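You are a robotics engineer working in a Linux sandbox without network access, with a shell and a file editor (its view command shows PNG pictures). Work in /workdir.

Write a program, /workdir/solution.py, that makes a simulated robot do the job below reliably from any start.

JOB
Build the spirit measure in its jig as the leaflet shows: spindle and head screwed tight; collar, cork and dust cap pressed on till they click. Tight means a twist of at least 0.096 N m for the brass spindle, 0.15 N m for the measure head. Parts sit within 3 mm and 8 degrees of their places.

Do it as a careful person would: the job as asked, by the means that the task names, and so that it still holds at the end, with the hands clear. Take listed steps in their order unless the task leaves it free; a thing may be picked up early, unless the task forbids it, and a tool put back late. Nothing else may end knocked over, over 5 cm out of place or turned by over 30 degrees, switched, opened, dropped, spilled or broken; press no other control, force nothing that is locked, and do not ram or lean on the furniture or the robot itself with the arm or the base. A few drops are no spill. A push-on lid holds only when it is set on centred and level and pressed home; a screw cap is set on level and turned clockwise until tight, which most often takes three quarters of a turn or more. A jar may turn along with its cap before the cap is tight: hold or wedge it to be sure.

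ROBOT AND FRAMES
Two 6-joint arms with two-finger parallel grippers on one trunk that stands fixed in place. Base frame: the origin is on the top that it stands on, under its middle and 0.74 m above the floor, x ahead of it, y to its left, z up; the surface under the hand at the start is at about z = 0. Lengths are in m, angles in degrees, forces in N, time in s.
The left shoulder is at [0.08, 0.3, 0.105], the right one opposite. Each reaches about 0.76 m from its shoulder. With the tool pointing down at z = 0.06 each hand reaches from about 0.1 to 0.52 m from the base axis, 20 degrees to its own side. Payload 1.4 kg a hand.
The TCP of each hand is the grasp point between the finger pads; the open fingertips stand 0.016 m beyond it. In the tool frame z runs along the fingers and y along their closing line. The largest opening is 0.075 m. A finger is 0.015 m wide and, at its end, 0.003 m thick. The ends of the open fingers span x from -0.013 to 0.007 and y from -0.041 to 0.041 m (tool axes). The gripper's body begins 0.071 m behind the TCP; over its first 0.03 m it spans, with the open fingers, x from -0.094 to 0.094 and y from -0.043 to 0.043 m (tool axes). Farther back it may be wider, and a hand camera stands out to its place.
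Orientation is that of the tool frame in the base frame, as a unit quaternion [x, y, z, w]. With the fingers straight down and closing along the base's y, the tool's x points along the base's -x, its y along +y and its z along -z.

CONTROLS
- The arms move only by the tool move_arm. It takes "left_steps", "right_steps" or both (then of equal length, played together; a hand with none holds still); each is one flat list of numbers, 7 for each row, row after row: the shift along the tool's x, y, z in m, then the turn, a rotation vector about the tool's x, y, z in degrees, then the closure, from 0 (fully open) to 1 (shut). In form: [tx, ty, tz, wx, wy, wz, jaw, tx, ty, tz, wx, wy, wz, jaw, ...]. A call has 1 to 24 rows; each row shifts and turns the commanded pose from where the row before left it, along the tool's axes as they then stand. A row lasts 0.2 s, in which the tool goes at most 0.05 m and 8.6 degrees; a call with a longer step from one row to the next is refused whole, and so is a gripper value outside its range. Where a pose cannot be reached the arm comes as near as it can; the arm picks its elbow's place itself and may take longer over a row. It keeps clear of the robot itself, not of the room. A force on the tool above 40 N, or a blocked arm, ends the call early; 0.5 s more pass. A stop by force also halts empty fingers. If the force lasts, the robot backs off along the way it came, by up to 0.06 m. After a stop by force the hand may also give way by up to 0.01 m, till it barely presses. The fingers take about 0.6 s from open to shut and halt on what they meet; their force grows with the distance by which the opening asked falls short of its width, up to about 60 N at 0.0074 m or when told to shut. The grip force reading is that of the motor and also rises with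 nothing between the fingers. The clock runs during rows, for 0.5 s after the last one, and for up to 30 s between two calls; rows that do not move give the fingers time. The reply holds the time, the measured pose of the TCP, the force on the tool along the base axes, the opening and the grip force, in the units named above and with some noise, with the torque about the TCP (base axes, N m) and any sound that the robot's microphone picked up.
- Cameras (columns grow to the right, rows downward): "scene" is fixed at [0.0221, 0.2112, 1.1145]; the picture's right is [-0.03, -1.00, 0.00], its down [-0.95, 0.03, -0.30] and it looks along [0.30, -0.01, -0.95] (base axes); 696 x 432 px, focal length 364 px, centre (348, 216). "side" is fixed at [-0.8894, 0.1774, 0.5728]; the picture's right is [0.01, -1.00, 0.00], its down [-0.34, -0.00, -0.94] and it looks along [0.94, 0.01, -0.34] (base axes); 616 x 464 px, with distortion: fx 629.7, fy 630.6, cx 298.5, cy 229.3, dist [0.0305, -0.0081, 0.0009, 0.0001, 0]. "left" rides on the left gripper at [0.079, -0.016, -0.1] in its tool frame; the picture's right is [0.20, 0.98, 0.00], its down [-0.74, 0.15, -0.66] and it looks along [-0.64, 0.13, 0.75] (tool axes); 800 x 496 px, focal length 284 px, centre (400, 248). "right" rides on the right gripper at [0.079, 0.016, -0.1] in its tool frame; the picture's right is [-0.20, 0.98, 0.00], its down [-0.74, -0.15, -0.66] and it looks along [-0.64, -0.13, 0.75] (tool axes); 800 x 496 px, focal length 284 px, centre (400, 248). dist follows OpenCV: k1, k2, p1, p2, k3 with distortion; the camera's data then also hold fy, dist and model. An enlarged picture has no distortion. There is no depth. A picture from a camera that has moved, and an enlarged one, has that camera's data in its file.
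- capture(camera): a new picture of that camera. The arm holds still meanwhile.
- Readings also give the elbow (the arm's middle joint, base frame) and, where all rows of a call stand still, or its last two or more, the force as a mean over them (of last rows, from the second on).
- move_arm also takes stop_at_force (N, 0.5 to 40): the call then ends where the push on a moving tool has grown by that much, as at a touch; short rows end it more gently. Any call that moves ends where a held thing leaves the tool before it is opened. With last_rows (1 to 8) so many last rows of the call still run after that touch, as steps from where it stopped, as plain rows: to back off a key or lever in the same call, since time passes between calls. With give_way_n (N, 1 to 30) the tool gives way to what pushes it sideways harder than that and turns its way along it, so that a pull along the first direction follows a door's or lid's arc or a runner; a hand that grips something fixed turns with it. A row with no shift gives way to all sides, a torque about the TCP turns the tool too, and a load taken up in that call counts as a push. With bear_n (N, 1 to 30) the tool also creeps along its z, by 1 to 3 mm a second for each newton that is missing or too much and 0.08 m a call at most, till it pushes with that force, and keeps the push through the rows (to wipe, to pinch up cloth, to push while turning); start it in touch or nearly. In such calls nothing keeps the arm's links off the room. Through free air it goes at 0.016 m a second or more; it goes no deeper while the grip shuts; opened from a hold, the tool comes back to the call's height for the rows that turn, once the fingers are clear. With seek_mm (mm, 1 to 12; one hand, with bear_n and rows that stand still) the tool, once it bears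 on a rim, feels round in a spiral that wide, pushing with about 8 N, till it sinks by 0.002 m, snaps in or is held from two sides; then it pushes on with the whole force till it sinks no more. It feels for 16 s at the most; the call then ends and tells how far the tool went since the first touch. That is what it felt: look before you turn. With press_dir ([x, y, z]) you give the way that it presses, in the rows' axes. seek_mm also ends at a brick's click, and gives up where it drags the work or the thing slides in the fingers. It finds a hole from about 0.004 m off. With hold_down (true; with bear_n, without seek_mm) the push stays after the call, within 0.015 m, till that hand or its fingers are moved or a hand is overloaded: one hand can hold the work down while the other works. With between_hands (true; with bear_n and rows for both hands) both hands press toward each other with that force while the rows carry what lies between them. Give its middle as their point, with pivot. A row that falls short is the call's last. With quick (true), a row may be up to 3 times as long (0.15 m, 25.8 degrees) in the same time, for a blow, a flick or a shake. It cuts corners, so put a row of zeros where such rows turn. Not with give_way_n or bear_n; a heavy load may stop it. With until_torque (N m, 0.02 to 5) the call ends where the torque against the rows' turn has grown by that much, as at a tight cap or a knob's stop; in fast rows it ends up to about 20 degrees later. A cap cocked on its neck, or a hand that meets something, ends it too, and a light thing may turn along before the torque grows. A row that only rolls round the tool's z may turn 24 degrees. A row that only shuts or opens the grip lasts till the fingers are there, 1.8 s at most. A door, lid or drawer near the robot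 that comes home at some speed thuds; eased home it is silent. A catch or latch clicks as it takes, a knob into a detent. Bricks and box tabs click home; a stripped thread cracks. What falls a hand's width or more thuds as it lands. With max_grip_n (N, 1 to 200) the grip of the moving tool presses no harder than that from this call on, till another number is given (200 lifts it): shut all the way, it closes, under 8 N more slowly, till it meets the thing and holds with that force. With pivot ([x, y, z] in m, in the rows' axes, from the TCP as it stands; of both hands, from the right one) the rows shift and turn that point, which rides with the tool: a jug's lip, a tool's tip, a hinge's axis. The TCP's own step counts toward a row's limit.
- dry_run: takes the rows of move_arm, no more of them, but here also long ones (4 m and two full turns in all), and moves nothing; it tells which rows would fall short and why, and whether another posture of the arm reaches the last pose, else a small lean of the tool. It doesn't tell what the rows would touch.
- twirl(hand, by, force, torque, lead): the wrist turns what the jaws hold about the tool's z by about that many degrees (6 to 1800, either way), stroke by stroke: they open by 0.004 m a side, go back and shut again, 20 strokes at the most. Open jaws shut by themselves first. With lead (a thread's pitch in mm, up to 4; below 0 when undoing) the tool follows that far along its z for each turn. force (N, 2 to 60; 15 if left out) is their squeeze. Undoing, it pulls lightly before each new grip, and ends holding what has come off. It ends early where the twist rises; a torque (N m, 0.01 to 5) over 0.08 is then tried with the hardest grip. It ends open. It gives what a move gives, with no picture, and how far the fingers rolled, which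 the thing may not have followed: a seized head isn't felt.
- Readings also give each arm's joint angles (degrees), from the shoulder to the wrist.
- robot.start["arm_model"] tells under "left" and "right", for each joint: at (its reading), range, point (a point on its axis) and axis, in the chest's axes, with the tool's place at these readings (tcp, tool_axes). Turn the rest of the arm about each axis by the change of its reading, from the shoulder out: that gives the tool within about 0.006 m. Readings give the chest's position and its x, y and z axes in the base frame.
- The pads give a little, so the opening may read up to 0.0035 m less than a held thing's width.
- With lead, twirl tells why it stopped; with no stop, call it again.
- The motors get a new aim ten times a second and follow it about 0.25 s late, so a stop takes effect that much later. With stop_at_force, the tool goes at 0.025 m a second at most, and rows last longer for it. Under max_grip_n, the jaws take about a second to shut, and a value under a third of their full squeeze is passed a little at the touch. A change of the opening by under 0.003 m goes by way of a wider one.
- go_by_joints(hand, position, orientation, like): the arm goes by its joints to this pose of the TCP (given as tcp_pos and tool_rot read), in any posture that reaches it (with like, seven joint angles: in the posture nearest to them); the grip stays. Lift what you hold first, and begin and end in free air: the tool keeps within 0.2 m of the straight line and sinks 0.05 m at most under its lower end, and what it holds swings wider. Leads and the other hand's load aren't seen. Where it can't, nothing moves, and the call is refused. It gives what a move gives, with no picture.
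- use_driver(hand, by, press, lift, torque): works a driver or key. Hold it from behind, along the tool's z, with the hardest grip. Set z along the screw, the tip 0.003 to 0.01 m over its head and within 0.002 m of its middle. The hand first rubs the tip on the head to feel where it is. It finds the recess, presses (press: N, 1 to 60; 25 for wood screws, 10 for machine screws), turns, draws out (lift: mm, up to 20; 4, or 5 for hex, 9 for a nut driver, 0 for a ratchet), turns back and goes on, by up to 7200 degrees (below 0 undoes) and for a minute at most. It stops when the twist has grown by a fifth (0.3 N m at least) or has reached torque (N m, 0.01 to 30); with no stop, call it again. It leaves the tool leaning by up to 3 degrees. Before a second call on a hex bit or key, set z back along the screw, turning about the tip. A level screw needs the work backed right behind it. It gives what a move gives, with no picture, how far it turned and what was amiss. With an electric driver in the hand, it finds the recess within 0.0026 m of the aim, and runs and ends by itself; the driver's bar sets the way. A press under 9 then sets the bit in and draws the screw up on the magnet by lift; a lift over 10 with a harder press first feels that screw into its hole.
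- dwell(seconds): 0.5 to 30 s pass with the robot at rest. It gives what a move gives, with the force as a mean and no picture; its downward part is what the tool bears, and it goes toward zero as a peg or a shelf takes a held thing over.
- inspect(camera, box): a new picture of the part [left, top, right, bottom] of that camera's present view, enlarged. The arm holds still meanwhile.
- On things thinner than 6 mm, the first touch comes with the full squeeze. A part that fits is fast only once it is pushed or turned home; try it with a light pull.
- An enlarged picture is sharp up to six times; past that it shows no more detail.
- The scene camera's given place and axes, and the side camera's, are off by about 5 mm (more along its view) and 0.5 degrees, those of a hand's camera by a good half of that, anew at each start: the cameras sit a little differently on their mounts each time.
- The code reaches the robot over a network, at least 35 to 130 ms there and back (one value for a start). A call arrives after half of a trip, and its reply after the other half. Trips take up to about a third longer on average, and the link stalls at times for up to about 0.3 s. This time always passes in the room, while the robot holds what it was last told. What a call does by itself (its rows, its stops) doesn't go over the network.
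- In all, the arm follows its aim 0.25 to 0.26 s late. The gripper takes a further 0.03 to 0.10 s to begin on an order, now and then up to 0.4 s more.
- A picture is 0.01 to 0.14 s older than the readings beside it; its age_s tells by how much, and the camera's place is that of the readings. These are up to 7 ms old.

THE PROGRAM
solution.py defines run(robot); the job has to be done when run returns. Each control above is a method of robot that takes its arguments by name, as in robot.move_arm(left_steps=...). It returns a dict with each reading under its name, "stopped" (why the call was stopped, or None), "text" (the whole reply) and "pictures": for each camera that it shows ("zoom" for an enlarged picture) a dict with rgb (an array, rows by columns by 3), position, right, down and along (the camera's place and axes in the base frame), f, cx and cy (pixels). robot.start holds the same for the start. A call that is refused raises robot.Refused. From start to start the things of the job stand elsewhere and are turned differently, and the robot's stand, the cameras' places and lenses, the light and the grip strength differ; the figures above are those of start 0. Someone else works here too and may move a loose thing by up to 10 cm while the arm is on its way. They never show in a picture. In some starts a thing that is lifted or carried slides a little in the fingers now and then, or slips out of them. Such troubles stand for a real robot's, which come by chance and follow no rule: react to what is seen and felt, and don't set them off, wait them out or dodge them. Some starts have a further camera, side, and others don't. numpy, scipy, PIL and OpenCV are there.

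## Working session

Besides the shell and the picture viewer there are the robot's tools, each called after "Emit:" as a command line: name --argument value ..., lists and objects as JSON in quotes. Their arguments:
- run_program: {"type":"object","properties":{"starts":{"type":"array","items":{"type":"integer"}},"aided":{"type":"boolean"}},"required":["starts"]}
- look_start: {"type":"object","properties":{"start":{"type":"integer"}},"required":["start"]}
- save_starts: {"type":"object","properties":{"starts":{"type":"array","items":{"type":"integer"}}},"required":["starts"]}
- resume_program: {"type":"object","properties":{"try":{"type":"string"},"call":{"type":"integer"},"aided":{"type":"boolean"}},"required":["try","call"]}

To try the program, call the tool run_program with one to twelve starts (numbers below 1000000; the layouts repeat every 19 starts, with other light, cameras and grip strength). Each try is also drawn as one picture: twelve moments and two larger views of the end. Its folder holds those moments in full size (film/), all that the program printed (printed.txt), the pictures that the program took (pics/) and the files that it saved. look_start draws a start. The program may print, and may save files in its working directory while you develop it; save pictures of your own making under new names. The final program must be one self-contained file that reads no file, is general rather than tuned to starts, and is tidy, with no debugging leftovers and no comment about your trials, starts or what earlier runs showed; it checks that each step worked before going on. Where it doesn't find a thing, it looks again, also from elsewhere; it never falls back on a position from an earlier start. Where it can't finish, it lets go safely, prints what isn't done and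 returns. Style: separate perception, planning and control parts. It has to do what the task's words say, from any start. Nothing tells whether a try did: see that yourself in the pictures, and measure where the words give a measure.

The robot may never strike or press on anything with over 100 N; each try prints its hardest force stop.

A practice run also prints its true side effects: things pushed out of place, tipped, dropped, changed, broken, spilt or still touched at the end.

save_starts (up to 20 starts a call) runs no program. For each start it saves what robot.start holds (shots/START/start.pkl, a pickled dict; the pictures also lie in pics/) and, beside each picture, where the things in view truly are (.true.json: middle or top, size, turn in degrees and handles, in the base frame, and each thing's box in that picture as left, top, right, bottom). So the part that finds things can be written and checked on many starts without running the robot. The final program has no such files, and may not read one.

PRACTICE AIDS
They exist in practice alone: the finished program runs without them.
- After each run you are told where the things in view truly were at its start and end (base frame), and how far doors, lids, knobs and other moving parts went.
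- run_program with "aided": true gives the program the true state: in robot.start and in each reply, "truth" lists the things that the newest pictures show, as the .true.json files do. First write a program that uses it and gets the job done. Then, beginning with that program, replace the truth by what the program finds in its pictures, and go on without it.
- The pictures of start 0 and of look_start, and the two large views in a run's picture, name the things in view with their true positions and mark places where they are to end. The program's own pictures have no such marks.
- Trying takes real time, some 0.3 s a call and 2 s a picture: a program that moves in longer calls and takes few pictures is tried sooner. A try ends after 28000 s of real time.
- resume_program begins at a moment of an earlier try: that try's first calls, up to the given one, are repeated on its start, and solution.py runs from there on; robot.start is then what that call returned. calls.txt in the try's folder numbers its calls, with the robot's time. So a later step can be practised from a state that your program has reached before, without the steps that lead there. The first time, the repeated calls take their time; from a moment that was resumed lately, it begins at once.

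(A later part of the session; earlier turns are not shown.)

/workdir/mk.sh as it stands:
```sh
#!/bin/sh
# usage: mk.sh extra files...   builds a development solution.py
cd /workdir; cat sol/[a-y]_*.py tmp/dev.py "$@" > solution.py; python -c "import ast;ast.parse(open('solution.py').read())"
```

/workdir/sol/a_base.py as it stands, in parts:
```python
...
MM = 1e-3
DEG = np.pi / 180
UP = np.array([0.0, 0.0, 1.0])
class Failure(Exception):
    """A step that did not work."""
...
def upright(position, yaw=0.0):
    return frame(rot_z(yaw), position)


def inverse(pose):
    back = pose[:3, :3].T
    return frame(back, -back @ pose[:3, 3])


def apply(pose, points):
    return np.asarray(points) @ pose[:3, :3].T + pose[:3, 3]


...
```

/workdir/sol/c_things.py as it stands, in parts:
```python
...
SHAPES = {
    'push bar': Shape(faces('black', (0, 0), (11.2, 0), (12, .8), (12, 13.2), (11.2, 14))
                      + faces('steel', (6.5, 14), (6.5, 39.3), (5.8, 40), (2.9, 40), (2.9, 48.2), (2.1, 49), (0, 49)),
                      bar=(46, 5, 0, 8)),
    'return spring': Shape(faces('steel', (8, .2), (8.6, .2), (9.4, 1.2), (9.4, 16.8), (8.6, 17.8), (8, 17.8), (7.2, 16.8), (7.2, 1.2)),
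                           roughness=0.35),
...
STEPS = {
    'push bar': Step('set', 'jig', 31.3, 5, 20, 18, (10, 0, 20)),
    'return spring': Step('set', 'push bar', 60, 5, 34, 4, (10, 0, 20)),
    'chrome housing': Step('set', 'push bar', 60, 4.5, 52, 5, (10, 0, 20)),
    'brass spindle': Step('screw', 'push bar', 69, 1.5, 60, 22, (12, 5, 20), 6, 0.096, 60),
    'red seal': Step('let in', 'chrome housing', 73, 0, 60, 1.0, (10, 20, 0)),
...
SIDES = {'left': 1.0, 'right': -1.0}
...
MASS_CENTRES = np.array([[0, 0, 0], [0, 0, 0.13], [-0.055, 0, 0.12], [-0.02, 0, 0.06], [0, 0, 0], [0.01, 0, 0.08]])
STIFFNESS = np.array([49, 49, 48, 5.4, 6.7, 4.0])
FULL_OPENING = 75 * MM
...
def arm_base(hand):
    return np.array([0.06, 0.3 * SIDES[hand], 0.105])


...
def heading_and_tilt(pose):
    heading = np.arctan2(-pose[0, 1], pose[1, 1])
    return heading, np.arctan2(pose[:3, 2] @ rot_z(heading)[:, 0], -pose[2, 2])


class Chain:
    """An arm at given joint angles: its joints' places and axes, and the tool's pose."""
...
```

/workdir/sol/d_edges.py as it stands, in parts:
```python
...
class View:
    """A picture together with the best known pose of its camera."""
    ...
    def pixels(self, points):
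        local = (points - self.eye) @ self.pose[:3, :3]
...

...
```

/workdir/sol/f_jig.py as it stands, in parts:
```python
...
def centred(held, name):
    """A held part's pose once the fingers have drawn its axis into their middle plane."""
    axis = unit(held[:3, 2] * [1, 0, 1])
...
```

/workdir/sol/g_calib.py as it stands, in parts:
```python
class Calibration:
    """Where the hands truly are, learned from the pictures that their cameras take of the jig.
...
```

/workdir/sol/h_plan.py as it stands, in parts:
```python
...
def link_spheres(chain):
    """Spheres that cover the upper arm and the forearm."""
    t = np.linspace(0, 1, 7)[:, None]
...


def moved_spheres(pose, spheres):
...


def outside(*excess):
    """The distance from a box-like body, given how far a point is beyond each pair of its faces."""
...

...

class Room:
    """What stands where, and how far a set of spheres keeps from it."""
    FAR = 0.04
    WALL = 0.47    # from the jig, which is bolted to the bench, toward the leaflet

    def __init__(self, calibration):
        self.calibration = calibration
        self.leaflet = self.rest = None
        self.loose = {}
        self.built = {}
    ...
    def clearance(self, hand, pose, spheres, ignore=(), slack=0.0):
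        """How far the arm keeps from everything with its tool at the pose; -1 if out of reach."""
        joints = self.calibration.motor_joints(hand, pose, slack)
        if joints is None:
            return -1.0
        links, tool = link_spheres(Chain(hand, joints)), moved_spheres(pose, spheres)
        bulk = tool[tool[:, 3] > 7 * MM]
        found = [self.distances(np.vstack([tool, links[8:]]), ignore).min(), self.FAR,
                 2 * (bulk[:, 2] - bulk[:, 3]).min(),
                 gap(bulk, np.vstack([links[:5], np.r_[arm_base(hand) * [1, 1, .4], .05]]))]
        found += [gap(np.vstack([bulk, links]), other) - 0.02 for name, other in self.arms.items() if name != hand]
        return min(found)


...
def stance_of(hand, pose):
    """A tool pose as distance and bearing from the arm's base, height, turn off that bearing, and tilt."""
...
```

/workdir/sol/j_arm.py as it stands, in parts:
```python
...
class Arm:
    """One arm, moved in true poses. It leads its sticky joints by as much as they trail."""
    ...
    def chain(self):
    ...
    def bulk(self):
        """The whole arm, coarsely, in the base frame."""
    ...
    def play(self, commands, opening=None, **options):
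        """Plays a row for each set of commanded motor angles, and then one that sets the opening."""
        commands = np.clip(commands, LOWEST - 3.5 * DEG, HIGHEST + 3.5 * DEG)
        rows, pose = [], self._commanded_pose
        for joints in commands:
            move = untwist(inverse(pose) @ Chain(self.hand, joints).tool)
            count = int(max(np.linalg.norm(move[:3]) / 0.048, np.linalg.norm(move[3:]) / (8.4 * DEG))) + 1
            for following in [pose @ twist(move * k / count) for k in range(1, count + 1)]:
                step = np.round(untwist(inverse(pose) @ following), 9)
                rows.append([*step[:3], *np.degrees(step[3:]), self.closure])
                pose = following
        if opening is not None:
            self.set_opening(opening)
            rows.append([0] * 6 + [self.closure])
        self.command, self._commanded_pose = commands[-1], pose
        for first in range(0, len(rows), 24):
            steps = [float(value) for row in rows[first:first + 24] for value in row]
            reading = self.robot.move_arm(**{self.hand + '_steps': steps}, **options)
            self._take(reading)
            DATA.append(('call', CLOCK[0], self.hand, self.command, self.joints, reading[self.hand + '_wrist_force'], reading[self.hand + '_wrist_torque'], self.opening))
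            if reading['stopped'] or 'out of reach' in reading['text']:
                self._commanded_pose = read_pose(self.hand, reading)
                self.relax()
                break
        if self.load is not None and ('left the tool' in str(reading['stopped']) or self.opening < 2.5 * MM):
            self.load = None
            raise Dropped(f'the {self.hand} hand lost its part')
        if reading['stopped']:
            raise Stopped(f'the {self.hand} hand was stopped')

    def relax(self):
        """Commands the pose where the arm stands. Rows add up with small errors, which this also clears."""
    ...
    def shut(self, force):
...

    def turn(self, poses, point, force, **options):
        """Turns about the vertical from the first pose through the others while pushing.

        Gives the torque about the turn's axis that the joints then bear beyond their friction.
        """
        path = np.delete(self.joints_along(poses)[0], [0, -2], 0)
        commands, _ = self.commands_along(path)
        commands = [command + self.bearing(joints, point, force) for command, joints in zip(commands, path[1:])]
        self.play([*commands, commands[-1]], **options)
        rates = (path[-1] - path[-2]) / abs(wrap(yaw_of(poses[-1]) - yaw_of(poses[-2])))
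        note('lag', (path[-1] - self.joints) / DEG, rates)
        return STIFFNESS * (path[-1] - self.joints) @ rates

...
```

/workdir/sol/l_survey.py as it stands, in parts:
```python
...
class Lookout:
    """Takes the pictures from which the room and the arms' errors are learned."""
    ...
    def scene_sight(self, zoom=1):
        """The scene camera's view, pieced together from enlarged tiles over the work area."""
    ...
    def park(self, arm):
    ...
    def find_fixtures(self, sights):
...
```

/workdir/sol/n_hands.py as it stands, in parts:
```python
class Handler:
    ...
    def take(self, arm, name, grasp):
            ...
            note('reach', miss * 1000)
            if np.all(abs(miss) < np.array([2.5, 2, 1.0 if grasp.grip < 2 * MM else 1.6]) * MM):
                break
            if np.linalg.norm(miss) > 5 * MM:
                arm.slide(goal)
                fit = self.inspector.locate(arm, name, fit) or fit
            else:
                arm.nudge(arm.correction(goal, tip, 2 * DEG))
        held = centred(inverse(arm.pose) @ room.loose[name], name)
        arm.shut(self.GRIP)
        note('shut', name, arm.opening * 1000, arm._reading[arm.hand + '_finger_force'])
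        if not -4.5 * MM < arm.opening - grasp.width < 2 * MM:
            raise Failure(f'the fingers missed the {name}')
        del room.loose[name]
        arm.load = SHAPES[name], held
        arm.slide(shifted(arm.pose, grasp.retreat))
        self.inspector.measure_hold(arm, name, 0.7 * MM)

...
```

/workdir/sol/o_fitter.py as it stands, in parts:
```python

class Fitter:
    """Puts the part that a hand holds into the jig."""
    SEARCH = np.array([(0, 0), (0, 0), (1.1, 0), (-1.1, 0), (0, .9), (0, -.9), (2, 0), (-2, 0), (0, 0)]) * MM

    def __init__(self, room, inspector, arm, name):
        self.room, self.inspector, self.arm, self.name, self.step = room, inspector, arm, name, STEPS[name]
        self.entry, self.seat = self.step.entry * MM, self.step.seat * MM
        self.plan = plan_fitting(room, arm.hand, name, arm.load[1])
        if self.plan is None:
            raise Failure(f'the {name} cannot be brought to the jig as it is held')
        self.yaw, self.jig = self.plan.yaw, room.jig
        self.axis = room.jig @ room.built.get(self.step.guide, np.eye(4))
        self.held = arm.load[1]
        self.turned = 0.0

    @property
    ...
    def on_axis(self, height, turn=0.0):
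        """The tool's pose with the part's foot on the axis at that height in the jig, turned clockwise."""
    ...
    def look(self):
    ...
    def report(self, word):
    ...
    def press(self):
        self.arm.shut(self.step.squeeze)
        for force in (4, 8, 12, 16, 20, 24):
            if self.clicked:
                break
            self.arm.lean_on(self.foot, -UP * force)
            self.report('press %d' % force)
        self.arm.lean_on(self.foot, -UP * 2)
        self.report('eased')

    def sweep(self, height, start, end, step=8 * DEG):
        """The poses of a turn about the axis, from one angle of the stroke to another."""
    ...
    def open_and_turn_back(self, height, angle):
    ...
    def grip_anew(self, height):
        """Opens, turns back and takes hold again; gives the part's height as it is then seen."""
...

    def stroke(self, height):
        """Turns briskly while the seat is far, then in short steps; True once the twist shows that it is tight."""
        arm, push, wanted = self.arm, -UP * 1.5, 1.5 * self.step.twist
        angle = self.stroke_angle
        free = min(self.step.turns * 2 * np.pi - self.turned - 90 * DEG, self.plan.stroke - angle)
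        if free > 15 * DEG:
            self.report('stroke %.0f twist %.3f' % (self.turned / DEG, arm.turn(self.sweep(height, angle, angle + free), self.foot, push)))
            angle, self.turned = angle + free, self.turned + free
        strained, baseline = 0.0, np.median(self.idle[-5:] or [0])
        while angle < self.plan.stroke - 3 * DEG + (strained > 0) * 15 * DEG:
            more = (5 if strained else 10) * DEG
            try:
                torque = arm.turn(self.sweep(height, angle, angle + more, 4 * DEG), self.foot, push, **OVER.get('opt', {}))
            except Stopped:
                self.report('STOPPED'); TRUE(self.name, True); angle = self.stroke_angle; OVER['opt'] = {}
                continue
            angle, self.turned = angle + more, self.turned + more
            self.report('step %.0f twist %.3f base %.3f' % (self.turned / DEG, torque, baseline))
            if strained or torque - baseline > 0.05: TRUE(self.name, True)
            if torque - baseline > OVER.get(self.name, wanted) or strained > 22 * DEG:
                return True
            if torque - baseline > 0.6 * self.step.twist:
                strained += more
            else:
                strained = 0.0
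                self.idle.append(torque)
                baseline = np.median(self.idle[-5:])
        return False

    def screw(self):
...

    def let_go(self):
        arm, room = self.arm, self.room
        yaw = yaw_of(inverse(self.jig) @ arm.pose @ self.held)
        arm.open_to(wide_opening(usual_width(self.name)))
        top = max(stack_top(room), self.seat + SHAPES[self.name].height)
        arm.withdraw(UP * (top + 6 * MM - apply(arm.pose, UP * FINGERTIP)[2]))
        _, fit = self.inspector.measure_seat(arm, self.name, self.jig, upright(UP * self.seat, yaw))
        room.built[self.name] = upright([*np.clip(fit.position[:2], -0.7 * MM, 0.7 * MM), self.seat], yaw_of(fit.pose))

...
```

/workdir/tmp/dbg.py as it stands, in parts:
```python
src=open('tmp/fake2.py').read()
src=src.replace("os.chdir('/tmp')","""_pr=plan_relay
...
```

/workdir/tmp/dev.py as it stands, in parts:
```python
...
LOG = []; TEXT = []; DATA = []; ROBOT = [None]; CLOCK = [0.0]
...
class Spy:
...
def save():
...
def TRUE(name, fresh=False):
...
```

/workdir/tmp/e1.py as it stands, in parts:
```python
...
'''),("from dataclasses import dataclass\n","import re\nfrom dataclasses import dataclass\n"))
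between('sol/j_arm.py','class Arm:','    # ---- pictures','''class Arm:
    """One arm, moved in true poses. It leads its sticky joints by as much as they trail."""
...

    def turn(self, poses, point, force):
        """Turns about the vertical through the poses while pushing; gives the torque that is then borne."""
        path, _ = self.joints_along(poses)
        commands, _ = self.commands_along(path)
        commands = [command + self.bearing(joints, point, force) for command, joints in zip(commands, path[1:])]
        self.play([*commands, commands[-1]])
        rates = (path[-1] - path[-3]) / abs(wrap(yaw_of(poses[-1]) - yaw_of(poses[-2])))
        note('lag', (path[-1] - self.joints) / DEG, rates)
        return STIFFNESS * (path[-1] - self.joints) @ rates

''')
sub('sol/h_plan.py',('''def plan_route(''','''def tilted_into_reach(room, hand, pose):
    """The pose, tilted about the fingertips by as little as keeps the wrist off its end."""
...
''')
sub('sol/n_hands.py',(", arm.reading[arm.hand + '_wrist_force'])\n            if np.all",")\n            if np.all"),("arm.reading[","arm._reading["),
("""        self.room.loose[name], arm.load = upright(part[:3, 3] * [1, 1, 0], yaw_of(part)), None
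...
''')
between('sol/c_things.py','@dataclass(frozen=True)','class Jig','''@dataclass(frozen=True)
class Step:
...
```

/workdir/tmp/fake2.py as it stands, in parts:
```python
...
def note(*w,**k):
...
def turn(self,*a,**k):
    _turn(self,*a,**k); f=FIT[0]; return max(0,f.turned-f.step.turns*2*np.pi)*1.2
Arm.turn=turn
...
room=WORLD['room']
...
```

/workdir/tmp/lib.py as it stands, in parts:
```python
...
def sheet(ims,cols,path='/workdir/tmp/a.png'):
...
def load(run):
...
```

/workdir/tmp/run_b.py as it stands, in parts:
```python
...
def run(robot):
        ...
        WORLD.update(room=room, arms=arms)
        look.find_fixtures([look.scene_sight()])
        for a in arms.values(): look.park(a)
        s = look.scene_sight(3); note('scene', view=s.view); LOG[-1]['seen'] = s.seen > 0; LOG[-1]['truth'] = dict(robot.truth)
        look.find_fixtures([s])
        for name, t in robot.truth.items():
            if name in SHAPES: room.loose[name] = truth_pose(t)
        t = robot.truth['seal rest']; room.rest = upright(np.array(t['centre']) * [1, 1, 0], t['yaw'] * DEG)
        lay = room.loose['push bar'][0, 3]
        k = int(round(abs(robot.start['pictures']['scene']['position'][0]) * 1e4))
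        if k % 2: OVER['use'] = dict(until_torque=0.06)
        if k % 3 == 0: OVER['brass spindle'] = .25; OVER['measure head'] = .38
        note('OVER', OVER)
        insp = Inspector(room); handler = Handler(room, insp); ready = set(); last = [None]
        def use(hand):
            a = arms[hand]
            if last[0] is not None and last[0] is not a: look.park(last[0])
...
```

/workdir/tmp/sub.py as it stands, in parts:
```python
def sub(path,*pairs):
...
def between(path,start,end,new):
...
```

```bash
cd /workdir && cat > tmp/edit.py <<'EOF'
import sys; sys.path.insert(0,'tmp')
from sub import *
sub('sol/c_things.py','STIFFNESS = np.array([49, 49, 48, 5.4, 6.7, 4.0])','STIFFNESS = np.array([80, 80, 80, 10, 10, 10.0])')
sub('sol/h_plan.py',[('''class Room:
''','''def guard_distance(hand, pose):
    """How far a hand keeps from where the robot's own guard halts it, near the arms' bases and the trunk."""
    spheres = [(x, side * y, z, r) for x, y, z, r in ((-2, 36, -3, 53), (1, 56, -49, 50), (-59, 37, -57, 69))
               for side in (-1, 1)] + [(89, -18 * SIDES[hand], -109, 54)]
    x, y, z, radius = moved_spheres(pose, np.array(spheres) * MM).T
    ahead, across = x - arm_base('left')[0], abs(abs(y) - arm_base('left')[1])
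    found = [outside(abs(ahead) - .005, across - .071, z - .036), outside(np.hypot(ahead, across) - .019, z - .115),
             outside(np.hypot(x, y) - .009, z - .044)]
    return (np.min(found, 0) - radius).min()


class Room:
'''),
('''        links, tool = link_spheres(Chain(hand, joints)), moved_spheres(pose, spheres)
''','''        chain = Chain(hand, joints)
        links, tool = link_spheres(chain), moved_spheres(pose, spheres)
'''),
('''                 2 * (bulk[:, 2] - bulk[:, 3]).min(),
''','''                 2 * (bulk[:, 2] - bulk[:, 3]).min(), guard_distance(hand, chain.tool) - 6 * MM,
''')])
sub('sol/j_arm.py',[('''            if reading['stopped'] or 'out of reach' in reading['text']:
''','''            stopped = reading['stopped'] or 'out of reach' in reading['text']
            if stopped:
'''),
('''        if reading['stopped']:
            raise Stopped''','''        if stopped:
            raise Stopped'''),
('''    def turn(self, poses, point, force, **options):''','''    def turn(self, poses, point, force):'''),
('''self.play([*commands, commands[-1]], **options)''','''self.play([*commands, commands[-1]])'''),
('''        note('lag', (path[-1] - self.joints) / DEG, rates)
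''',''),
])
sub('sol/o_fitter.py','for force in (4, 8, 12, 16, 20, 24):','for force in (6, 12, 18, 24, 30):')
between('sol/o_fitter.py','    def stroke(self, height):','    def let_go','''    def stroke(self, height):
        """Turns briskly while the seat is far, then in short steps; True once the twist shows that it is tight."""
        arm, push, thread = self.arm, -UP * 2.5, self.thread
        angle = self.stroke_angle
        while angle < self.plan.stroke - 3 * DEG + thread.bites * 15 * DEG:
            more = thread.next_turn(self.plan.stroke - angle)
            poses = self.sweep(height, angle, angle + more, (8 if more > 15 * DEG else 4) * DEG)
            torque = arm.turn(poses, self.foot, push)
            thread.record(more, torque)
            note('turn %.0f twist %.2f strained %.0f' % (thread.turned / DEG, torque, thread.strained / DEG))
            angle += more
            if thread.tight:
                return True
        return False

    def screw(self):
        self.grasp, height = heading_and_tilt(inverse(self.held)), self.height
        self.arm.shut(self.step.squeeze)
        while not self.stroke(height):
            if self.thread.turned > self.thread.length + 2 * 2 * np.pi:
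                raise Failure(f'the {self.name} does not get tight')
            height = self.grip_anew(height)
            TRUE(self.name)
        self.arm.relax()
        self.report('relaxed')
        straightest = stance_of(self.arm.hand, self.on_axis(height))[3]
        self.open_and_turn_back(height, np.clip(straightest, 0, self.plan.stroke))

''')
sub('sol/o_fitter.py',[('        self.turned = 0.0\n','        self.thread = Thread(self.step)\n'),
('''

class Fitter:''','''

class Thread:
    """Tells from the turns and the twists so far how to go on with a screw, and when it is tight."""
    FIRM = 0.45    # N m

    def __init__(self, step):
        self.length, self.wanted = step.turns * 2 * np.pi, step.twist
        self.turned = self.strained = 0.0
        self.idle_torques, self.tight = [], False

    @property
    def bites(self):
        return self.strained > 0

    def next_turn(self, most):
        free = min(self.length - self.turned - 80 * DEG, most)
        return 3.5 * DEG if self.bites else max(free, 10 * DEG)

    def record(self, turn, torque):
        """It is tight at a firm twist, or once the pads have slipped round it for a while at more than is wanted."""
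        self.turned += turn
        if self.turned < self.length - 40 * DEG:
            self.idle_torques.append(torque)
            return
        strain = torque - np.median(self.idle_torques or [0])
        if strain > (1.1 * self.wanted if self.bites else 0.08):
            self.strained += turn
        else:
            self.strained = max(self.strained - 2 * turn, 0.0)
        self.tight = strain > self.FIRM or (self.strained > 45 * DEG and self.turned > self.length + 25 * DEG)


class Fitter:''')])
sub('sol/n_hands.py',[('''        held = centred(inverse(arm.pose) @ room.loose[name], name)
''','''        if np.linalg.norm(apply(goal - arm.pose, tip)) > 6 * MM:
            raise Failure(f'the fingers do not get to the {name}')
        held = centred(inverse(arm.pose) @ room.loose[name], name)
''')])
between('tmp/run_b.py',"        lay = room","        insp =","")
sub('tmp/fake2.py','max(0,f.turned-f.step.turns*2*np.pi)*1.2','max(0,f.thread.turned-f.step.turns*2*np.pi)*1.2')
EOF
python tmp/edit.py && ./mk.sh tmp/run_b.py && (for n in $(seq 0 18); do echo $n; done | xargs -P2 -I{} sh -c 'python tmp/fake2.py {} 2>&1 | tail -8 | cut -c1-150 > /tmp/f{}.txt'); for n in $(seq 0 18); do cat /tmp/f$n.txt; done
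```

```text
  123 relay left 40.00 [ 0.36  0.32 -0.  ]
  180 relay left 46.00 [ 0.36  0.35 -0.  ]
  515 relay left 40.00 [0.36 0.29 0.  ] 17.75134825706482 [814.6000000000367]
done 0 11
roam 0.02 8 0.9 s [None, 0]
  148 relay right 40.00 [ 0.25 -0.03  0.  ] 17.829922199249268 [743.0000000000251]
done 1 11
  118 relay right 30.00 [ 0.3  -0.08  0.  ]
  454 relay right 30.00 [ 0.36 -0.29 -0.  ] 18.0842182636261 [774.8000000000305]
done 2 11
roam 0.02 None 2.4 s ['brass spindle', np.float64(0.012)]
roam 0.01 7 0.8 s ['brass spindle', np.float64(0.012)]
  175 relay left 0.00 [ 0.14 -0.01  0.  ]
  514 relay left 0.00 [ 0.14 -0.01  0.  ] 23.127995252609253 [825.2000000000386]
done 3 11
 15.190361261367798 [802.2000000000351]
done 4 11
roam 0.02 None 2.5 s ['tapered cork', np.float64(0.0228)]
  119 relay left 0.00 [0.11 0.02 0.  ]
  687 relay left 46.00 [ 0.35 -0.1   0.  ] 22.4951753616333 [817.0000000000377]
done 5 11
roam 0.02 6 0.4 s ['chrome housing', np.float64(0.048)]
roam 0.02 5 0.6 s ['chrome housing', np.float64(0.048)]
 16.59947419166565 [738.0000000000244]
done 6 11
 15.010152578353882 [746.600000000026]
done 7 11
  498 relay left 0.00 [0.13 0.01 0.  ] 17.532057285308838 [809.0000000000358]
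done 8 11
roam 0.02 10 2.5 s [None, 0]
roam 0.02 9 2.0 s [None, 0]
roam 0.02 3 0.1 s ['green seal', np.float64(0.04)]
 23.263561725616455 [773.6000000000307]
done 9 11
roam 0.02 4 0.1 s ['return spring', np.float64(0.0188)]
  124 relay left 0.00 [ 0.11 -0.01  0.  ] 19.068445682525635 [781.8000000000313]
done 10 11
  162 relay left 30.00 [ 0.34  0.43 -0.  ] 16.081942558288574 [762.6000000000287]
done 11 11
 16.582498788833618 [724.2000000000214]
done 12 11
 16.25177001953125 [758.2000000000279]
done 13 11
  171 relay left 52.00 [0.37 0.34 0.  ]
  489 relay left 40.00 [ 0.37  0.34 -0.  ] 20.11582088470459 [788.0000000000326]
done 14 11
roam 0.02 4 0.2 s ['measure head', np.float64(0.013000000000000001)]
roam 0.02 9 1.0 s ['copper collar', np.float64(0.038)]
  586 relay right 67.00 [ 0.26  0.08 -0.  ]
  811 relay right 46.00 [0.26 0.08 0.  ]
  937 relay left 46.00 [0.32 0.14 0.  ] 26.21935224533081 [1005.0000000000672]
done 15 11
 16.721012592315674 [721.4000000000211]
done 16 11
  124 relay left 30.00 [ 0.33  0.44 -0.  ]
  181 relay left 46.00 [ 0.36  0.32 -0.  ] 18.63657021522522 [798.8000000000343]
done 17 11
 16.811436414718628 [734.400000000024]
done 18 11
```

```bash
cd /workdir && cat > tmp/run_c.py <<'EOF'
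def run(robot):
    robot = Spy(robot)
    try:
        room = Room(Calibration()); arms = {h: Arm(robot, h, room) for h in SIDES}; look = Lookout(robot, room, arms)
        look.find_fixtures([look.scene_sight()])
        if room.jig is None:
            print('no jig'); return
        for a in arms.values(): look.park(a)
        s = look.scene_sight(3); note('scene', view=s.view); LOG[-1]['seen'] = s.seen > 0; LOG[-1]['truth'] = dict(robot.truth)
        look.find_fixtures([s]); LOG[-1]['jig'] = room.jig; LOG[-1]['leaflet'] = room.leaflet
    finally:
        save()
EOF
./mk.sh tmp/run_c.py; python - <<'EOF'
import sys; sys.path.insert(0,'/workdir/tmp')
from lib import *
for r in sorted(glob.glob('/workdir/runs/01[234]_*')):
    try: L=pickle.load(open(r+'/log.pkl','rb'))
    except Exception as e: continue
    print(r[14:],[e['text'].split()[1] for e in L if 'truth' in e],end='; ')
EOF
```

```text
012_start10 []; 012_start13 []; 012_start4 []; 012_start9 []; 013_start1 ['scene', 'wide', 'wide', 'wide', 'scene']; 013_start10 ['scene', 'wide', 'wide', 'wide', 'scene', 'wide', 'scene', 'wide', 'scene']; 013_start11 ['scene', 'wide', 'wide', 'wide', 'scene', 'wide', 'scene']; 013_start13 ['scene', 'wide', 'wide']; 013_start2 ['scene', 'wide', 'wide', 'wide', 'scene']; 013_start4 ['scene', 'wide', 'wide', 'wide', 'scene', 'wide', 'scene', 'wide', 'scene']; 013_start7 ['scene', 'wide', 'wide', 'wide', 'scene', 'wide']; 013_start9 ['scene', 'wide', 'wide', 'wide', 'scene', 'wide', 'scene']; 014_start0 ['scene', 'wide', 'wide', 'wide', 'scene']; 014_start1 ['scene', 'wide', 'wide', 'wide', 'scene']; 014_start12 ['scene', 'wide', 'wide']; 014_start13 ['scene', 'wide', 'wide']; 014_start15 ['scene', 'wide', 'wide', 'wide', 'scene', 'wide', 'scene']; 014_start3 ['scene', 'wide',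 'wide']; 014_start7 ['scene', 'wide', 'wide']; 014_start9 ['scene', 'wide', 'wide', 'wide', 'scene', 'wide', 'scene', 'wide', 'scene']; 
```

Emit:
run_program --starts '[19,20,21,22,24,25,26,27,28,29,31,32]' --aided true

```text
start 19: the program ran to its end; ended at 12 s after 13 calls; force stops 0; side effects: none; picture: runs/018_start19/film.png
truly, at the start (base frame, m): push bar middle [0.258, 0.138, 0.025], turned 127.0 degrees; return spring middle [0.662, 0.418, 0.009], turned -123.0 degrees; chrome housing middle [0.685, 0.509, 0.011], turned -85.0 degrees; red seal middle [0.6, 0.23, 0.015], turned -158.0 degrees; sight tube middle [0.458, 0.133, 0.017], turned -101.0 degrees; green seal middle [0.668, 0.258, 0.015], turned -158.0 degrees; brass spindle middle [0.488, 0.256, 0.027], turned -70.0 degrees; measure head middle [0.355, 0.004, 0.031], turned 41.0 degrees; copper collar middle [0.077, 0.127, 0.006], turned -121.0 degrees; tapered cork middle [0.519, 0.07, 0.014], turned 14.0 degrees; dust cap middle [0.202, -0.006, 0.007], turned -87.0 degrees; seal rest middle [0.634, 0.244, 0.006], turned -158.0 degrees; leaflet middle [0.684, 0.025, 0.133], turned -138.0 degrees
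truly, at the end (base frame, m): push bar middle [0.258, 0.138, 0.025], turned 127.0 degrees; return spring middle [0.662, 0.418, 0.009], turned -123.0 degrees; chrome housing middle [0.685, 0.509, 0.011], turned -85.0 degrees; red seal middle [0.6, 0.23, 0.015], turned -158.0 degrees; sight tube middle [0.458, 0.133, 0.017], turned -101.0 degrees; green seal middle [0.668, 0.258, 0.015], turned -158.0 degrees; brass spindle middle [0.488, 0.256, 0.027], turned -70.0 degrees; measure head middle [0.355, 0.004, 0.031], turned 41.0 degrees; copper collar middle [0.077, 0.127, 0.006], turned -121.0 degrees; tapered cork middle [0.519, 0.07, 0.014], turned 14.0 degrees; dust cap middle [0.202, -0.006, 0.007], turned -87.0 degrees

start 20: the program ran to its end; ended at 16 s after 15 calls; force stops 0; side effects: none; picture: runs/018_start20/film.png
truly, at the start (base frame, m): push bar middle [0.231, -0.237, 0.025], turned -164.0 degrees; return spring middle [0.312, -0.096, 0.009], turned -126.0 degrees; chrome housing middle [0.018, -0.11, 0.011], turned 126.0 degrees; red seal middle [0.174, -0.118, 0.015], turned -49.0 degrees; sight tube middle [0.435, -0.152, 0.017], turned -29.0 degrees; green seal middle [0.126, -0.062, 0.015], turned -49.0 degrees; brass spindle middle [0.259, -0.32, 0.027], turned -30.0 degrees; measure head middle [0.525, -0.161, 0.031], turned -56.0 degrees; copper collar middle [0.511, -0.337, 0.006], turned -67.0 degrees; tapered cork middle [0.26, -0.148, 0.014], turned 105.0 degrees; dust cap middle [0.295, -0.288, 0.007], turned 56.0 degrees; leaflet middle [0.6, -0.015, 0.133], turned -43.0 degrees; seal rest middle [0.15, -0.09, 0.006], turned -49.0 degrees
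truly, at the end (base frame, m): push bar middle [0.231, -0.237, 0.025], turned -164.0 degrees; return spring middle [0.312, -0.096, 0.009], turned -126.0 degrees; chrome housing middle [0.018, -0.11, 0.011], turned 126.0 degrees; red seal middle [0.174, -0.118, 0.015], turned -49.0 degrees; sight tube middle [0.435, -0.152, 0.017], turned -29.0 degrees; green seal middle [0.126, -0.062, 0.015], turned -49.0 degrees; brass spindle middle [0.259, -0.32, 0.027], turned -30.0 degrees; measure head middle [0.525, -0.161, 0.031], turned -56.0 degrees; copper collar middle [0.511, -0.337, 0.006], turned -67.0 degrees; tapered cork middle [0.26, -0.148, 0.014], turned 105.0 degrees; dust cap middle [0.295, -0.288, 0.007], turned 56.0 degrees; seal rest middle [0.15, -0.09, 0.006], turned -49.0 degrees

start 21: the program ran to its end; ended at 12 s after 13 calls; force stops 0; side effects: none; picture: runs/018_start21/film.png
truly, at the start (base frame, m): push bar middle [0.325, -0.296, 0.025], turned -93.0 degrees; return spring middle [0.412, 0.124, 0.009], turned 101.0 degrees; chrome housing middle [0.056, -0.106, 0.011], turned -4.0 degrees; red seal middle [0.196, -0.023, 0.015], turned -71.0 degrees; sight tube middle [0.633, -0.203, 0.017], turned -8.0 degrees; green seal middle [0.171, 0.046, 0.015], turned -71.0 degrees; brass spindle middle [0.45, -0.068, 0.027], turned 78.0 degrees; measure head middle [0.487, -0.28, 0.031], turned -167.0 degrees; copper collar middle [0.572, -0.341, 0.006], turned -19.0 degrees; tapered cork middle [0.297, -0.197, 0.014], turned 101.0 degrees; dust cap middle [0.594, -0.408, 0.007], turned 126.0 degrees; seal rest middle [0.184, 0.011, 0.006], turned -71.0 degrees; leaflet middle [0.668, -0.014, 0.133], turned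 -48.0 degrees
truly, at the end (base frame, m): push bar middle [0.325, -0.296, 0.025], turned -93.0 degrees; return spring middle [0.412, 0.124, 0.009], turned 101.0 degrees; chrome housing middle [0.056, -0.106, 0.011], turned -4.0 degrees; red seal middle [0.196, -0.023, 0.015], turned -71.0 degrees; sight tube middle [0.633, -0.203, 0.017], turned -8.0 degrees; green seal middle [0.171, 0.046, 0.015], turned -71.0 degrees; brass spindle middle [0.45, -0.068, 0.027], turned 78.0 degrees; measure head middle [0.487, -0.28, 0.031], turned -167.0 degrees; copper collar middle [0.572, -0.341, 0.006], turned -19.0 degrees; tapered cork middle [0.297, -0.197, 0.014], turned 101.0 degrees; dust cap middle [0.594, -0.408, 0.007], turned 126.0 degrees

start 22: the program ran to its end; ended at 12 s after 14 calls; force stops 0; side effects: none; picture: runs/018_start22/film.png
truly, at the start (base frame, m): push bar middle [0.2, -0.169, 0.025], turned 100.0 degrees; return spring middle [0.403, 0.036, 0.009], turned 44.0 degrees; chrome housing middle [0.383, -0.037, 0.011], turned 95.0 degrees; red seal middle [0.331, 0.157, 0.015], turned -73.0 degrees; sight tube middle [0.277, -0.28, 0.017], turned 88.0 degrees; green seal middle [0.31, 0.227, 0.015], turned -73.0 degrees; brass spindle middle [0.172, 0.237, 0.027], turned 5.0 degrees; measure head middle [0.425, -0.241, 0.031], turned -164.0 degrees; copper collar middle [0.298, -0.539, 0.006], turned -168.0 degrees; tapered cork middle [0.501, -0.422, 0.014], turned -99.0 degrees; dust cap middle [0.351, -0.299, 0.007], turned -13.0 degrees; seal rest middle [0.321, 0.192, 0.006], turned -73.0 degrees; leaflet middle [0.629, -0.102, 0.133], turned -96.0 degrees
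truly, at the end (base frame, m): push bar middle [0.2, -0.169, 0.025], turned 100.0 degrees; return spring middle [0.403, 0.036, 0.009], turned 44.0 degrees; chrome housing middle [0.383, -0.037, 0.011], turned 95.0 degrees; red seal middle [0.331, 0.157, 0.015], turned -73.0 degrees; sight tube middle [0.277, -0.28, 0.017], turned 88.0 degrees; green seal middle [0.31, 0.227, 0.015], turned -73.0 degrees; brass spindle middle [0.172, 0.237, 0.027], turned 5.0 degrees; measure head middle [0.425, -0.241, 0.031], turned -164.0 degrees; copper collar middle [0.298, -0.539, 0.006], turned -168.0 degrees; tapered cork middle [0.501, -0.422, 0.014], turned -99.0 degrees; dust cap middle [0.351, -0.299, 0.007], turned -13.0 degrees; seal rest middle [0.321, 0.192, 0.006], turned -73.0 degrees

start 24: the program ran to its end; ended at 12 s after 14 calls; force stops 0; side effects: none; picture: runs/018_start24/film.png
truly, at the start (base frame, m): push bar middle [0.339, -0.031, 0.025], turned 100.0 degrees; return spring middle [0.379, 0.149, 0.009], turned 15.0 degrees; chrome housing middle [0.4, -0.194, 0.011], turned -2.0 degrees; red seal middle [0.23, -0.118, 0.015], turned -55.0 degrees; sight tube middle [0.224, -0.361, 0.017], turned -9.0 degrees; green seal middle [0.188, -0.057, 0.015], turned -55.0 degrees; brass spindle middle [0.188, -0.21, 0.027], turned 108.0 degrees; measure head middle [0.368, -0.328, 0.031], turned 47.0 degrees; copper collar middle [0.293, -0.354, 0.006], turned -111.0 degrees; tapered cork middle [0.104, -0.2, 0.014], turned 84.0 degrees; dust cap middle [0.329, -0.588, 0.007], turned -27.0 degrees; leaflet middle [0.558, -0.25, 0.133], turned -84.0 degrees; seal rest middle [0.209, -0.088, 0.006], turned -55.0 degrees
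truly, at the end (base frame, m): push bar middle [0.339, -0.031, 0.025], turned 100.0 degrees; return spring middle [0.379, 0.149, 0.009], turned 15.0 degrees; chrome housing middle [0.4, -0.194, 0.011], turned -2.0 degrees; red seal middle [0.23, -0.118, 0.015], turned -55.0 degrees; sight tube middle [0.224, -0.361, 0.017], turned -9.0 degrees; green seal middle [0.188, -0.057, 0.015], turned -55.0 degrees; brass spindle middle [0.188, -0.21, 0.027], turned 108.0 degrees; measure head middle [0.368, -0.328, 0.031], turned 47.0 degrees; copper collar middle [0.293, -0.354, 0.006], turned -111.0 degrees; tapered cork middle [0.104, -0.2, 0.014], turned 84.0 degrees; dust cap middle [0.329, -0.588, 0.007], turned -27.0 degrees; seal rest middle [0.209, -0.088, 0.006], turned -55.0 degrees

start 25: the program ran to its end; ended at 11 s after 13 calls; force stops 0; side effects: none; picture: runs/018_start25/film.png
truly, at the start (base frame, m): push bar middle [0.256, -0.131, 0.025], turned 154.0 degrees; return spring middle [0.159, -0.153, 0.009], turned -31.0 degrees; chrome housing middle [0.016, 0.139, 0.011], turned -156.0 degrees; red seal middle [0.351, 0.068, 0.015], turned -16.0 degrees; sight tube middle [0.45, -0.083, 0.017], turned -147.0 degrees; green seal middle [0.28, 0.089, 0.015], turned -16.0 degrees; brass spindle middle [0.294, -0.084, 0.027], turned 4.0 degrees; measure head middle [0.574, -0.308, 0.031], turned -14.0 degrees; copper collar middle [0.234, -0.214, 0.006], turned 53.0 degrees; tapered cork middle [0.392, -0.02, 0.014], turned -169.0 degrees; dust cap middle [0.512, -0.116, 0.007], turned -23.0 degrees; seal rest middle [0.316, 0.078, 0.006], turned -16.0 degrees; leaflet middle [0.676, -0.049, 0.133], turned -37.0 degrees
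truly, at the end (base frame, m): push bar middle [0.256, -0.131, 0.025], turned 154.0 degrees; return spring middle [0.159, -0.153, 0.009], turned -31.0 degrees; chrome housing middle [0.016, 0.139, 0.011], turned -156.0 degrees; red seal middle [0.351, 0.068, 0.015], turned -16.0 degrees; sight tube middle [0.45, -0.083, 0.017], turned -147.0 degrees; green seal middle [0.28, 0.089, 0.015], turned -16.0 degrees; brass spindle middle [0.294, -0.084, 0.027], turned 4.0 degrees; measure head middle [0.574, -0.308, 0.031], turned -14.0 degrees; copper collar middle [0.234, -0.214, 0.006], turned 53.0 degrees; tapered cork middle [0.392, -0.02, 0.014], turned -169.0 degrees; dust cap middle [0.512, -0.116, 0.007], turned -23.0 degrees

start 26: the program ran to its end; ended at 11 s after 13 calls; force stops 0; side effects: none; picture: runs/018_start26/film.png
truly, at the start (base frame, m): push bar middle [0.394, -0.005, 0.025], turned -74.0 degrees; return spring middle [0.251, -0.292, 0.009], turned 91.0 degrees; chrome housing middle [0.155, 0.009, 0.011], turned -24.0 degrees; red seal middle [0.255, 0.054, 0.015], turned -38.0 degrees; sight tube middle [0.464, -0.562, 0.017], turned -146.0 degrees; green seal middle [0.197, 0.099, 0.015], turned -38.0 degrees; brass spindle middle [0.256, -0.2, 0.027], turned -169.0 degrees; measure head middle [0.47, -0.287, 0.031], turned 164.0 degrees; copper collar middle [0.255, -0.377, 0.006], turned -26.0 degrees; tapered cork middle [0.471, -0.039, 0.014], turned 0.0 degrees; dust cap middle [0.63, -0.406, 0.007], turned -85.0 degrees; seal rest middle [0.226, 0.077, 0.006], turned -38.0 degrees; leaflet middle [0.553, 0.125, 0.133], turned -51.0 degrees
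truly, at the end (base frame, m): push bar middle [0.394, -0.005, 0.025], turned -74.0 degrees; return spring middle [0.251, -0.292, 0.009], turned 91.0 degrees; chrome housing middle [0.155, 0.009, 0.011], turned -24.0 degrees; red seal middle [0.255, 0.054, 0.015], turned -38.0 degrees; sight tube middle [0.464, -0.562, 0.017], turned -146.0 degrees; green seal middle [0.197, 0.099, 0.015], turned -38.0 degrees; brass spindle middle [0.256, -0.2, 0.027], turned -169.0 degrees; measure head middle [0.47, -0.287, 0.031], turned 164.0 degrees; copper collar middle [0.255, -0.377, 0.006], turned -26.0 degrees; tapered cork middle [0.471, -0.039, 0.014], turned 0.0 degrees; dust cap middle [0.63, -0.406, 0.007], turned -85.0 degrees; seal rest middle [0.226, 0.077, 0.006], turned -38.0 degrees

start 27: the program ran to its end; ended at 11 s after 15 calls; force stops 0; side effects: none; picture: runs/018_start27/film.png
truly, at the start (base frame, m): push bar middle [0.411, 0.01, 0.025], turned 139.0 degrees; return spring middle [0.434, -0.114, 0.009], turned 131.0 degrees; chrome housing middle [0.251, 0.225, 0.011], turned 67.0 degrees; red seal middle [0.399, 0.128, 0.015], turned -92.0 degrees; sight tube middle [0.187, -0.12, 0.017], turned 14.0 degrees; green seal middle [0.401, 0.202, 0.015], turned -92.0 degrees; brass spindle middle [0.19, 0.205, 0.027], turned 38.0 degrees; measure head middle [0.234, -0.456, 0.031], turned 140.0 degrees; copper collar middle [0.423, -0.327, 0.006], turned -104.0 degrees; tapered cork middle [0.293, -0.374, 0.014], turned -109.0 degrees; dust cap middle [0.319, -0.293, 0.007], turned 119.0 degrees; seal rest middle [0.4, 0.165, 0.006], turned -92.0 degrees; leaflet middle [0.604, -0.114, 0.133], turned -88.0 degrees
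truly, at the end (base frame, m): push bar middle [0.411, 0.01, 0.025], turned 139.0 degrees; return spring middle [0.434, -0.114, 0.009], turned 131.0 degrees; chrome housing middle [0.251, 0.225, 0.011], turned 67.0 degrees; red seal middle [0.399, 0.128, 0.015], turned -92.0 degrees; sight tube middle [0.187, -0.12, 0.017], turned 14.0 degrees; green seal middle [0.401, 0.202, 0.015], turned -92.0 degrees; brass spindle middle [0.19, 0.205, 0.027], turned 38.0 degrees; measure head middle [0.234, -0.456, 0.031], turned 140.0 degrees; copper collar middle [0.423, -0.327, 0.006], turned -104.0 degrees; tapered cork middle [0.293, -0.374, 0.014], turned -109.0 degrees; dust cap middle [0.319, -0.293, 0.007], turned 119.0 degrees; seal rest middle [0.4, 0.165, 0.006], turned -92.0 degrees

start 28: the program ran to its end; ended at 12 s after 15 calls; force stops 0; side effects: none; picture: runs/018_start28/film.png
truly, at the start (base frame, m): push bar middle [0.292, 0.036, 0.025], turned 155.0 degrees; return spring middle [0.1, -0.091, 0.009], turned 29.0 degrees; chrome housing middle [0.234, -0.181, 0.011], turned 32.0 degrees; red seal middle [0.189, 0.126, 0.015], turned -48.0 degrees; sight tube middle [0.479, -0.231, 0.017], turned 166.0 degrees; green seal middle [0.14, 0.181, 0.015], turned -48.0 degrees; brass spindle middle [0.363, 0.075, 0.027], turned -115.0 degrees; measure head middle [0.399, -0.2, 0.031], turned -101.0 degrees; copper collar middle [0.422, -0.046, 0.006], turned -148.0 degrees; tapered cork middle [0.244, -0.27, 0.014], turned 56.0 degrees; dust cap middle [0.33, -0.364, 0.007], turned 57.0 degrees; seal rest middle [0.165, 0.154, 0.006], turned -48.0 degrees; leaflet middle [0.5, 0.176, 0.133], turned -44.0 degrees
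truly, at the end (base frame, m): push bar middle [0.292, 0.036, 0.025], turned 155.0 degrees; return spring middle [0.1, -0.091, 0.009], turned 29.0 degrees; chrome housing middle [0.234, -0.181, 0.011], turned 32.0 degrees; red seal middle [0.189, 0.126, 0.015], turned -48.0 degrees; sight tube middle [0.479, -0.231, 0.017], turned 166.0 degrees; green seal middle [0.14, 0.181, 0.015], turned -48.0 degrees; brass spindle middle [0.363, 0.075, 0.027], turned -115.0 degrees; measure head middle [0.399, -0.2, 0.031], turned -101.0 degrees; copper collar middle [0.422, -0.046, 0.006], turned -148.0 degrees; tapered cork middle [0.244, -0.27, 0.014], turned 56.0 degrees; dust cap middle [0.33, -0.364, 0.007], turned 57.0 degrees; seal rest middle [0.165, 0.154, 0.006], turned -48.0 degrees

start 29: the program ran to its end; ended at 11 s after 13 calls; force stops 0; side effects: none; picture: runs/018_start29/film.png
truly, at the start (base frame, m): push bar middle [0.218, -0.357, 0.025], turned -73.0 degrees; return spring middle [0.404, 0.162, 0.009], turned -85.0 degrees; chrome housing middle [0.21, 0.226, 0.011], turned -29.0 degrees; red seal middle [0.346, 0.093, 0.015], turned -88.0 degrees; sight tube middle [0.464, -0.295, 0.017], turned 138.0 degrees; green seal middle [0.343, 0.167, 0.015], turned -88.0 degrees; brass spindle middle [0.401, -0.033, 0.027], turned -157.0 degrees; measure head middle [0.147, -0.149, 0.031], turned 172.0 degrees; copper collar middle [0.352, -0.261, 0.006], turned 18.0 degrees; tapered cork middle [0.386, -0.406, 0.014], turned 23.0 degrees; dust cap middle [0.242, -0.234, 0.007], turned 70.0 degrees; seal rest middle [0.345, 0.13, 0.006], turned -88.0 degrees; leaflet middle [0.625, -0.06, 0.133], turned -89.0 degrees
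truly, at the end (base frame, m): push bar middle [0.218, -0.357, 0.025], turned -73.0 degrees; return spring middle [0.404, 0.162, 0.009], turned -85.0 degrees; chrome housing middle [0.21, 0.226, 0.011], turned -29.0 degrees; red seal middle [0.346, 0.093, 0.015], turned -88.0 degrees; sight tube middle [0.464, -0.295, 0.017], turned 138.0 degrees; green seal middle [0.343, 0.167, 0.015], turned -88.0 degrees; brass spindle middle [0.401, -0.033, 0.027], turned -157.0 degrees; measure head middle [0.147, -0.149, 0.031], turned 172.0 degrees; copper collar middle [0.352, -0.261, 0.006], turned 18.0 degrees; tapered cork middle [0.386, -0.406, 0.014], turned 23.0 degrees; dust cap middle [0.242, -0.234, 0.007], turned 70.0 degrees

start 31: the program ran to its end; ended at 12 s after 15 calls; force stops 0; side effects: none; picture: runs/018_start31/film.png
truly, at the start (base frame, m): push bar middle [0.413, 0.034, 0.025], turned -174.0 degrees; return spring middle [0.297, -0.119, 0.009], turned -165.0 degrees; chrome housing middle [0.201, -0.086, 0.011], turned 127.0 degrees; red seal middle [0.179, 0.047, 0.015], turned -13.0 degrees; sight tube middle [0.545, -0.256, 0.017], turned -28.0 degrees; green seal middle [0.107, 0.063, 0.015], turned -13.0 degrees; brass spindle middle [0.483, -0.235, 0.027], turned -146.0 degrees; measure head middle [0.336, -0.288, 0.031], turned -135.0 degrees; copper collar middle [0.401, -0.375, 0.006], turned 162.0 degrees; tapered cork middle [0.25, -0.157, 0.014], turned -32.0 degrees; dust cap middle [0.268, -0.203, 0.007], turned -81.0 degrees; leaflet middle [0.62, 0.088, 0.133], turned -52.0 degrees; seal rest middle [0.143, 0.055, 0.006], turned -13.0 degrees
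truly, at the end (base frame, m): push bar middle [0.413, 0.034, 0.025], turned -174.0 degrees; return spring middle [0.297, -0.119, 0.009], turned -165.0 degrees; chrome housing middle [0.201, -0.086, 0.011], turned 127.0 degrees; red seal middle [0.179, 0.047, 0.015], turned -13.0 degrees; sight tube middle [0.545, -0.256, 0.017], turned -28.0 degrees; green seal middle [0.107, 0.063, 0.015], turned -13.0 degrees; brass spindle middle [0.483, -0.235, 0.027], turned -146.0 degrees; measure head middle [0.336, -0.288, 0.031], turned -135.0 degrees; copper collar middle [0.401, -0.375, 0.006], turned 162.0 degrees; tapered cork middle [0.25, -0.157, 0.014], turned -32.0 degrees; dust cap middle [0.268, -0.203, 0.007], turned -81.0 degrees; seal rest middle [0.143, 0.055, 0.006], turned -13.0 degrees

start 32: the program ran to its end; ended at 12 s after 15 calls; force stops 0; side effects: none; picture: runs/018_start32/film.png
truly, at the start (base frame, m): push bar middle [0.244, -0.285, 0.025], turned -122.0 degrees; return spring middle [0.155, -0.127, 0.009], turned 85.0 degrees; chrome housing middle [0.406, 0.29, 0.011], turned 128.0 degrees; red seal middle [0.404, 0.034, 0.015], turned -87.0 degrees; sight tube middle [0.134, -0.029, 0.017], turned -5.0 degrees; green seal middle [0.401, 0.108, 0.015], turned -87.0 degrees; brass spindle middle [0.414, -0.19, 0.027], turned 172.0 degrees; measure head middle [0.262, -0.404, 0.031], turned 43.0 degrees; copper collar middle [0.393, -0.374, 0.006], turned -120.0 degrees; tapered cork middle [0.424, -0.284, 0.014], turned -25.0 degrees; dust cap middle [0.159, -0.21, 0.007], turned -159.0 degrees; seal rest middle [0.403, 0.071, 0.006], turned -87.0 degrees; leaflet middle [0.603, -0.136, 0.133], turned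 -101.0 degrees
truly, at the end (base frame, m): push bar middle [0.244, -0.285, 0.025], turned -122.0 degrees; return spring middle [0.155, -0.127, 0.009], turned 85.0 degrees; chrome housing middle [0.406, 0.29, 0.011], turned 128.0 degrees; red seal middle [0.404, 0.034, 0.015], turned -87.0 degrees; sight tube middle [0.134, -0.029, 0.017], turned -5.0 degrees; green seal middle [0.401, 0.108, 0.015], turned -87.0 degrees; brass spindle middle [0.414, -0.19, 0.027], turned 172.0 degrees; measure head middle [0.262, -0.404, 0.031], turned 43.0 degrees; copper collar middle [0.393, -0.374, 0.006], turned -120.0 degrees; tapered cork middle [0.424, -0.284, 0.014], turned -25.0 degrees; dust cap middle [0.159, -0.21, 0.007], turned -159.0 degrees
```

```bash
cd /workdir && cat > tmp/dataset.py <<'EOF'
import sys; sys.path.insert(0,'/workdir/tmp')
from lib import *
def truth_pose(t): return upright(np.array(t['centre']) - UP * SHAPES[t['name']].height / 2, t['yaw'] * DEG)
def entries(kind, runs='0[12][0-9]_*', first=False):
    for r in sorted(glob.glob('/workdir/runs/'+runs)):
        try: L=pickle.load(open(r+'/log.pkl','rb'))
        except Exception: continue
        k=0
        for e in L:
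            if 'truth' in e and e['text'].split()[1]==kind:
                v=View(dict(rgb=cv2.imdecode(e['jpg'],1),f=e['f'],cx=e['c'][0],cy=e['c'][1]),e['pose'])
                yield r[14:]+':%d'%k,v,e; k+=1
                if first: break
EOF
cat > tmp/crops.py <<'EOF'
from dataset import *
ims=[]
for tag,v,e in list(entries('scene','018_*')):
    for n in STEPS:
        t=e['truth'][n]; c=v.pixels(np.array(t['centre'])); w=55
        im=cv2.getRectSubPix(v.rgb,(2*w,2*w),tuple(c)).clip(0,255).astype(np.uint8); ims.append(im)
    print(tag,v.size,v.focal,v.eye)
sheet(ims,11)
EOF
cd tmp && python crops.py
```

```text
018_start19:0 [2088 1296] 1774.1999999999998 [0.61 0.24 1.53]
018_start20:0 [2088 1296] 1539.0 [0.42 0.06 1.04]
018_start21:0 [2088 1296] 1263.6 [ 0.62 -0.1   1.09]
018_start22:0 [2088 1296] 1153.1999999999998 [ 0.06 -0.05  1.12]
018_start24:0 [2088 1296] 1202.4 [0.32 0.1  1.08]
018_start25:0 [2088 1296] 1450.5 [-0.04 -0.25  1.04]
018_start26:0 [2088 1296] 1371.3000000000002 [ 0.39 -0.58  1.1 ]
018_start27:0 [2088 1296] 1239.9 [0.06 0.19 1.  ]
018_start28:0 [2088 1296] 1780.5 [-0.03 -0.06  1.09]
018_start29:0 [2088 1296] 1140.0 [-0.03  0.13  0.98]
018_start31:0 [2088 1296] 1604.6999999999998 [ 0.09 -0.05  1.01]
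018_start32:0 [2088 1296] 1780.5 [0.05 0.18 1.02]
```

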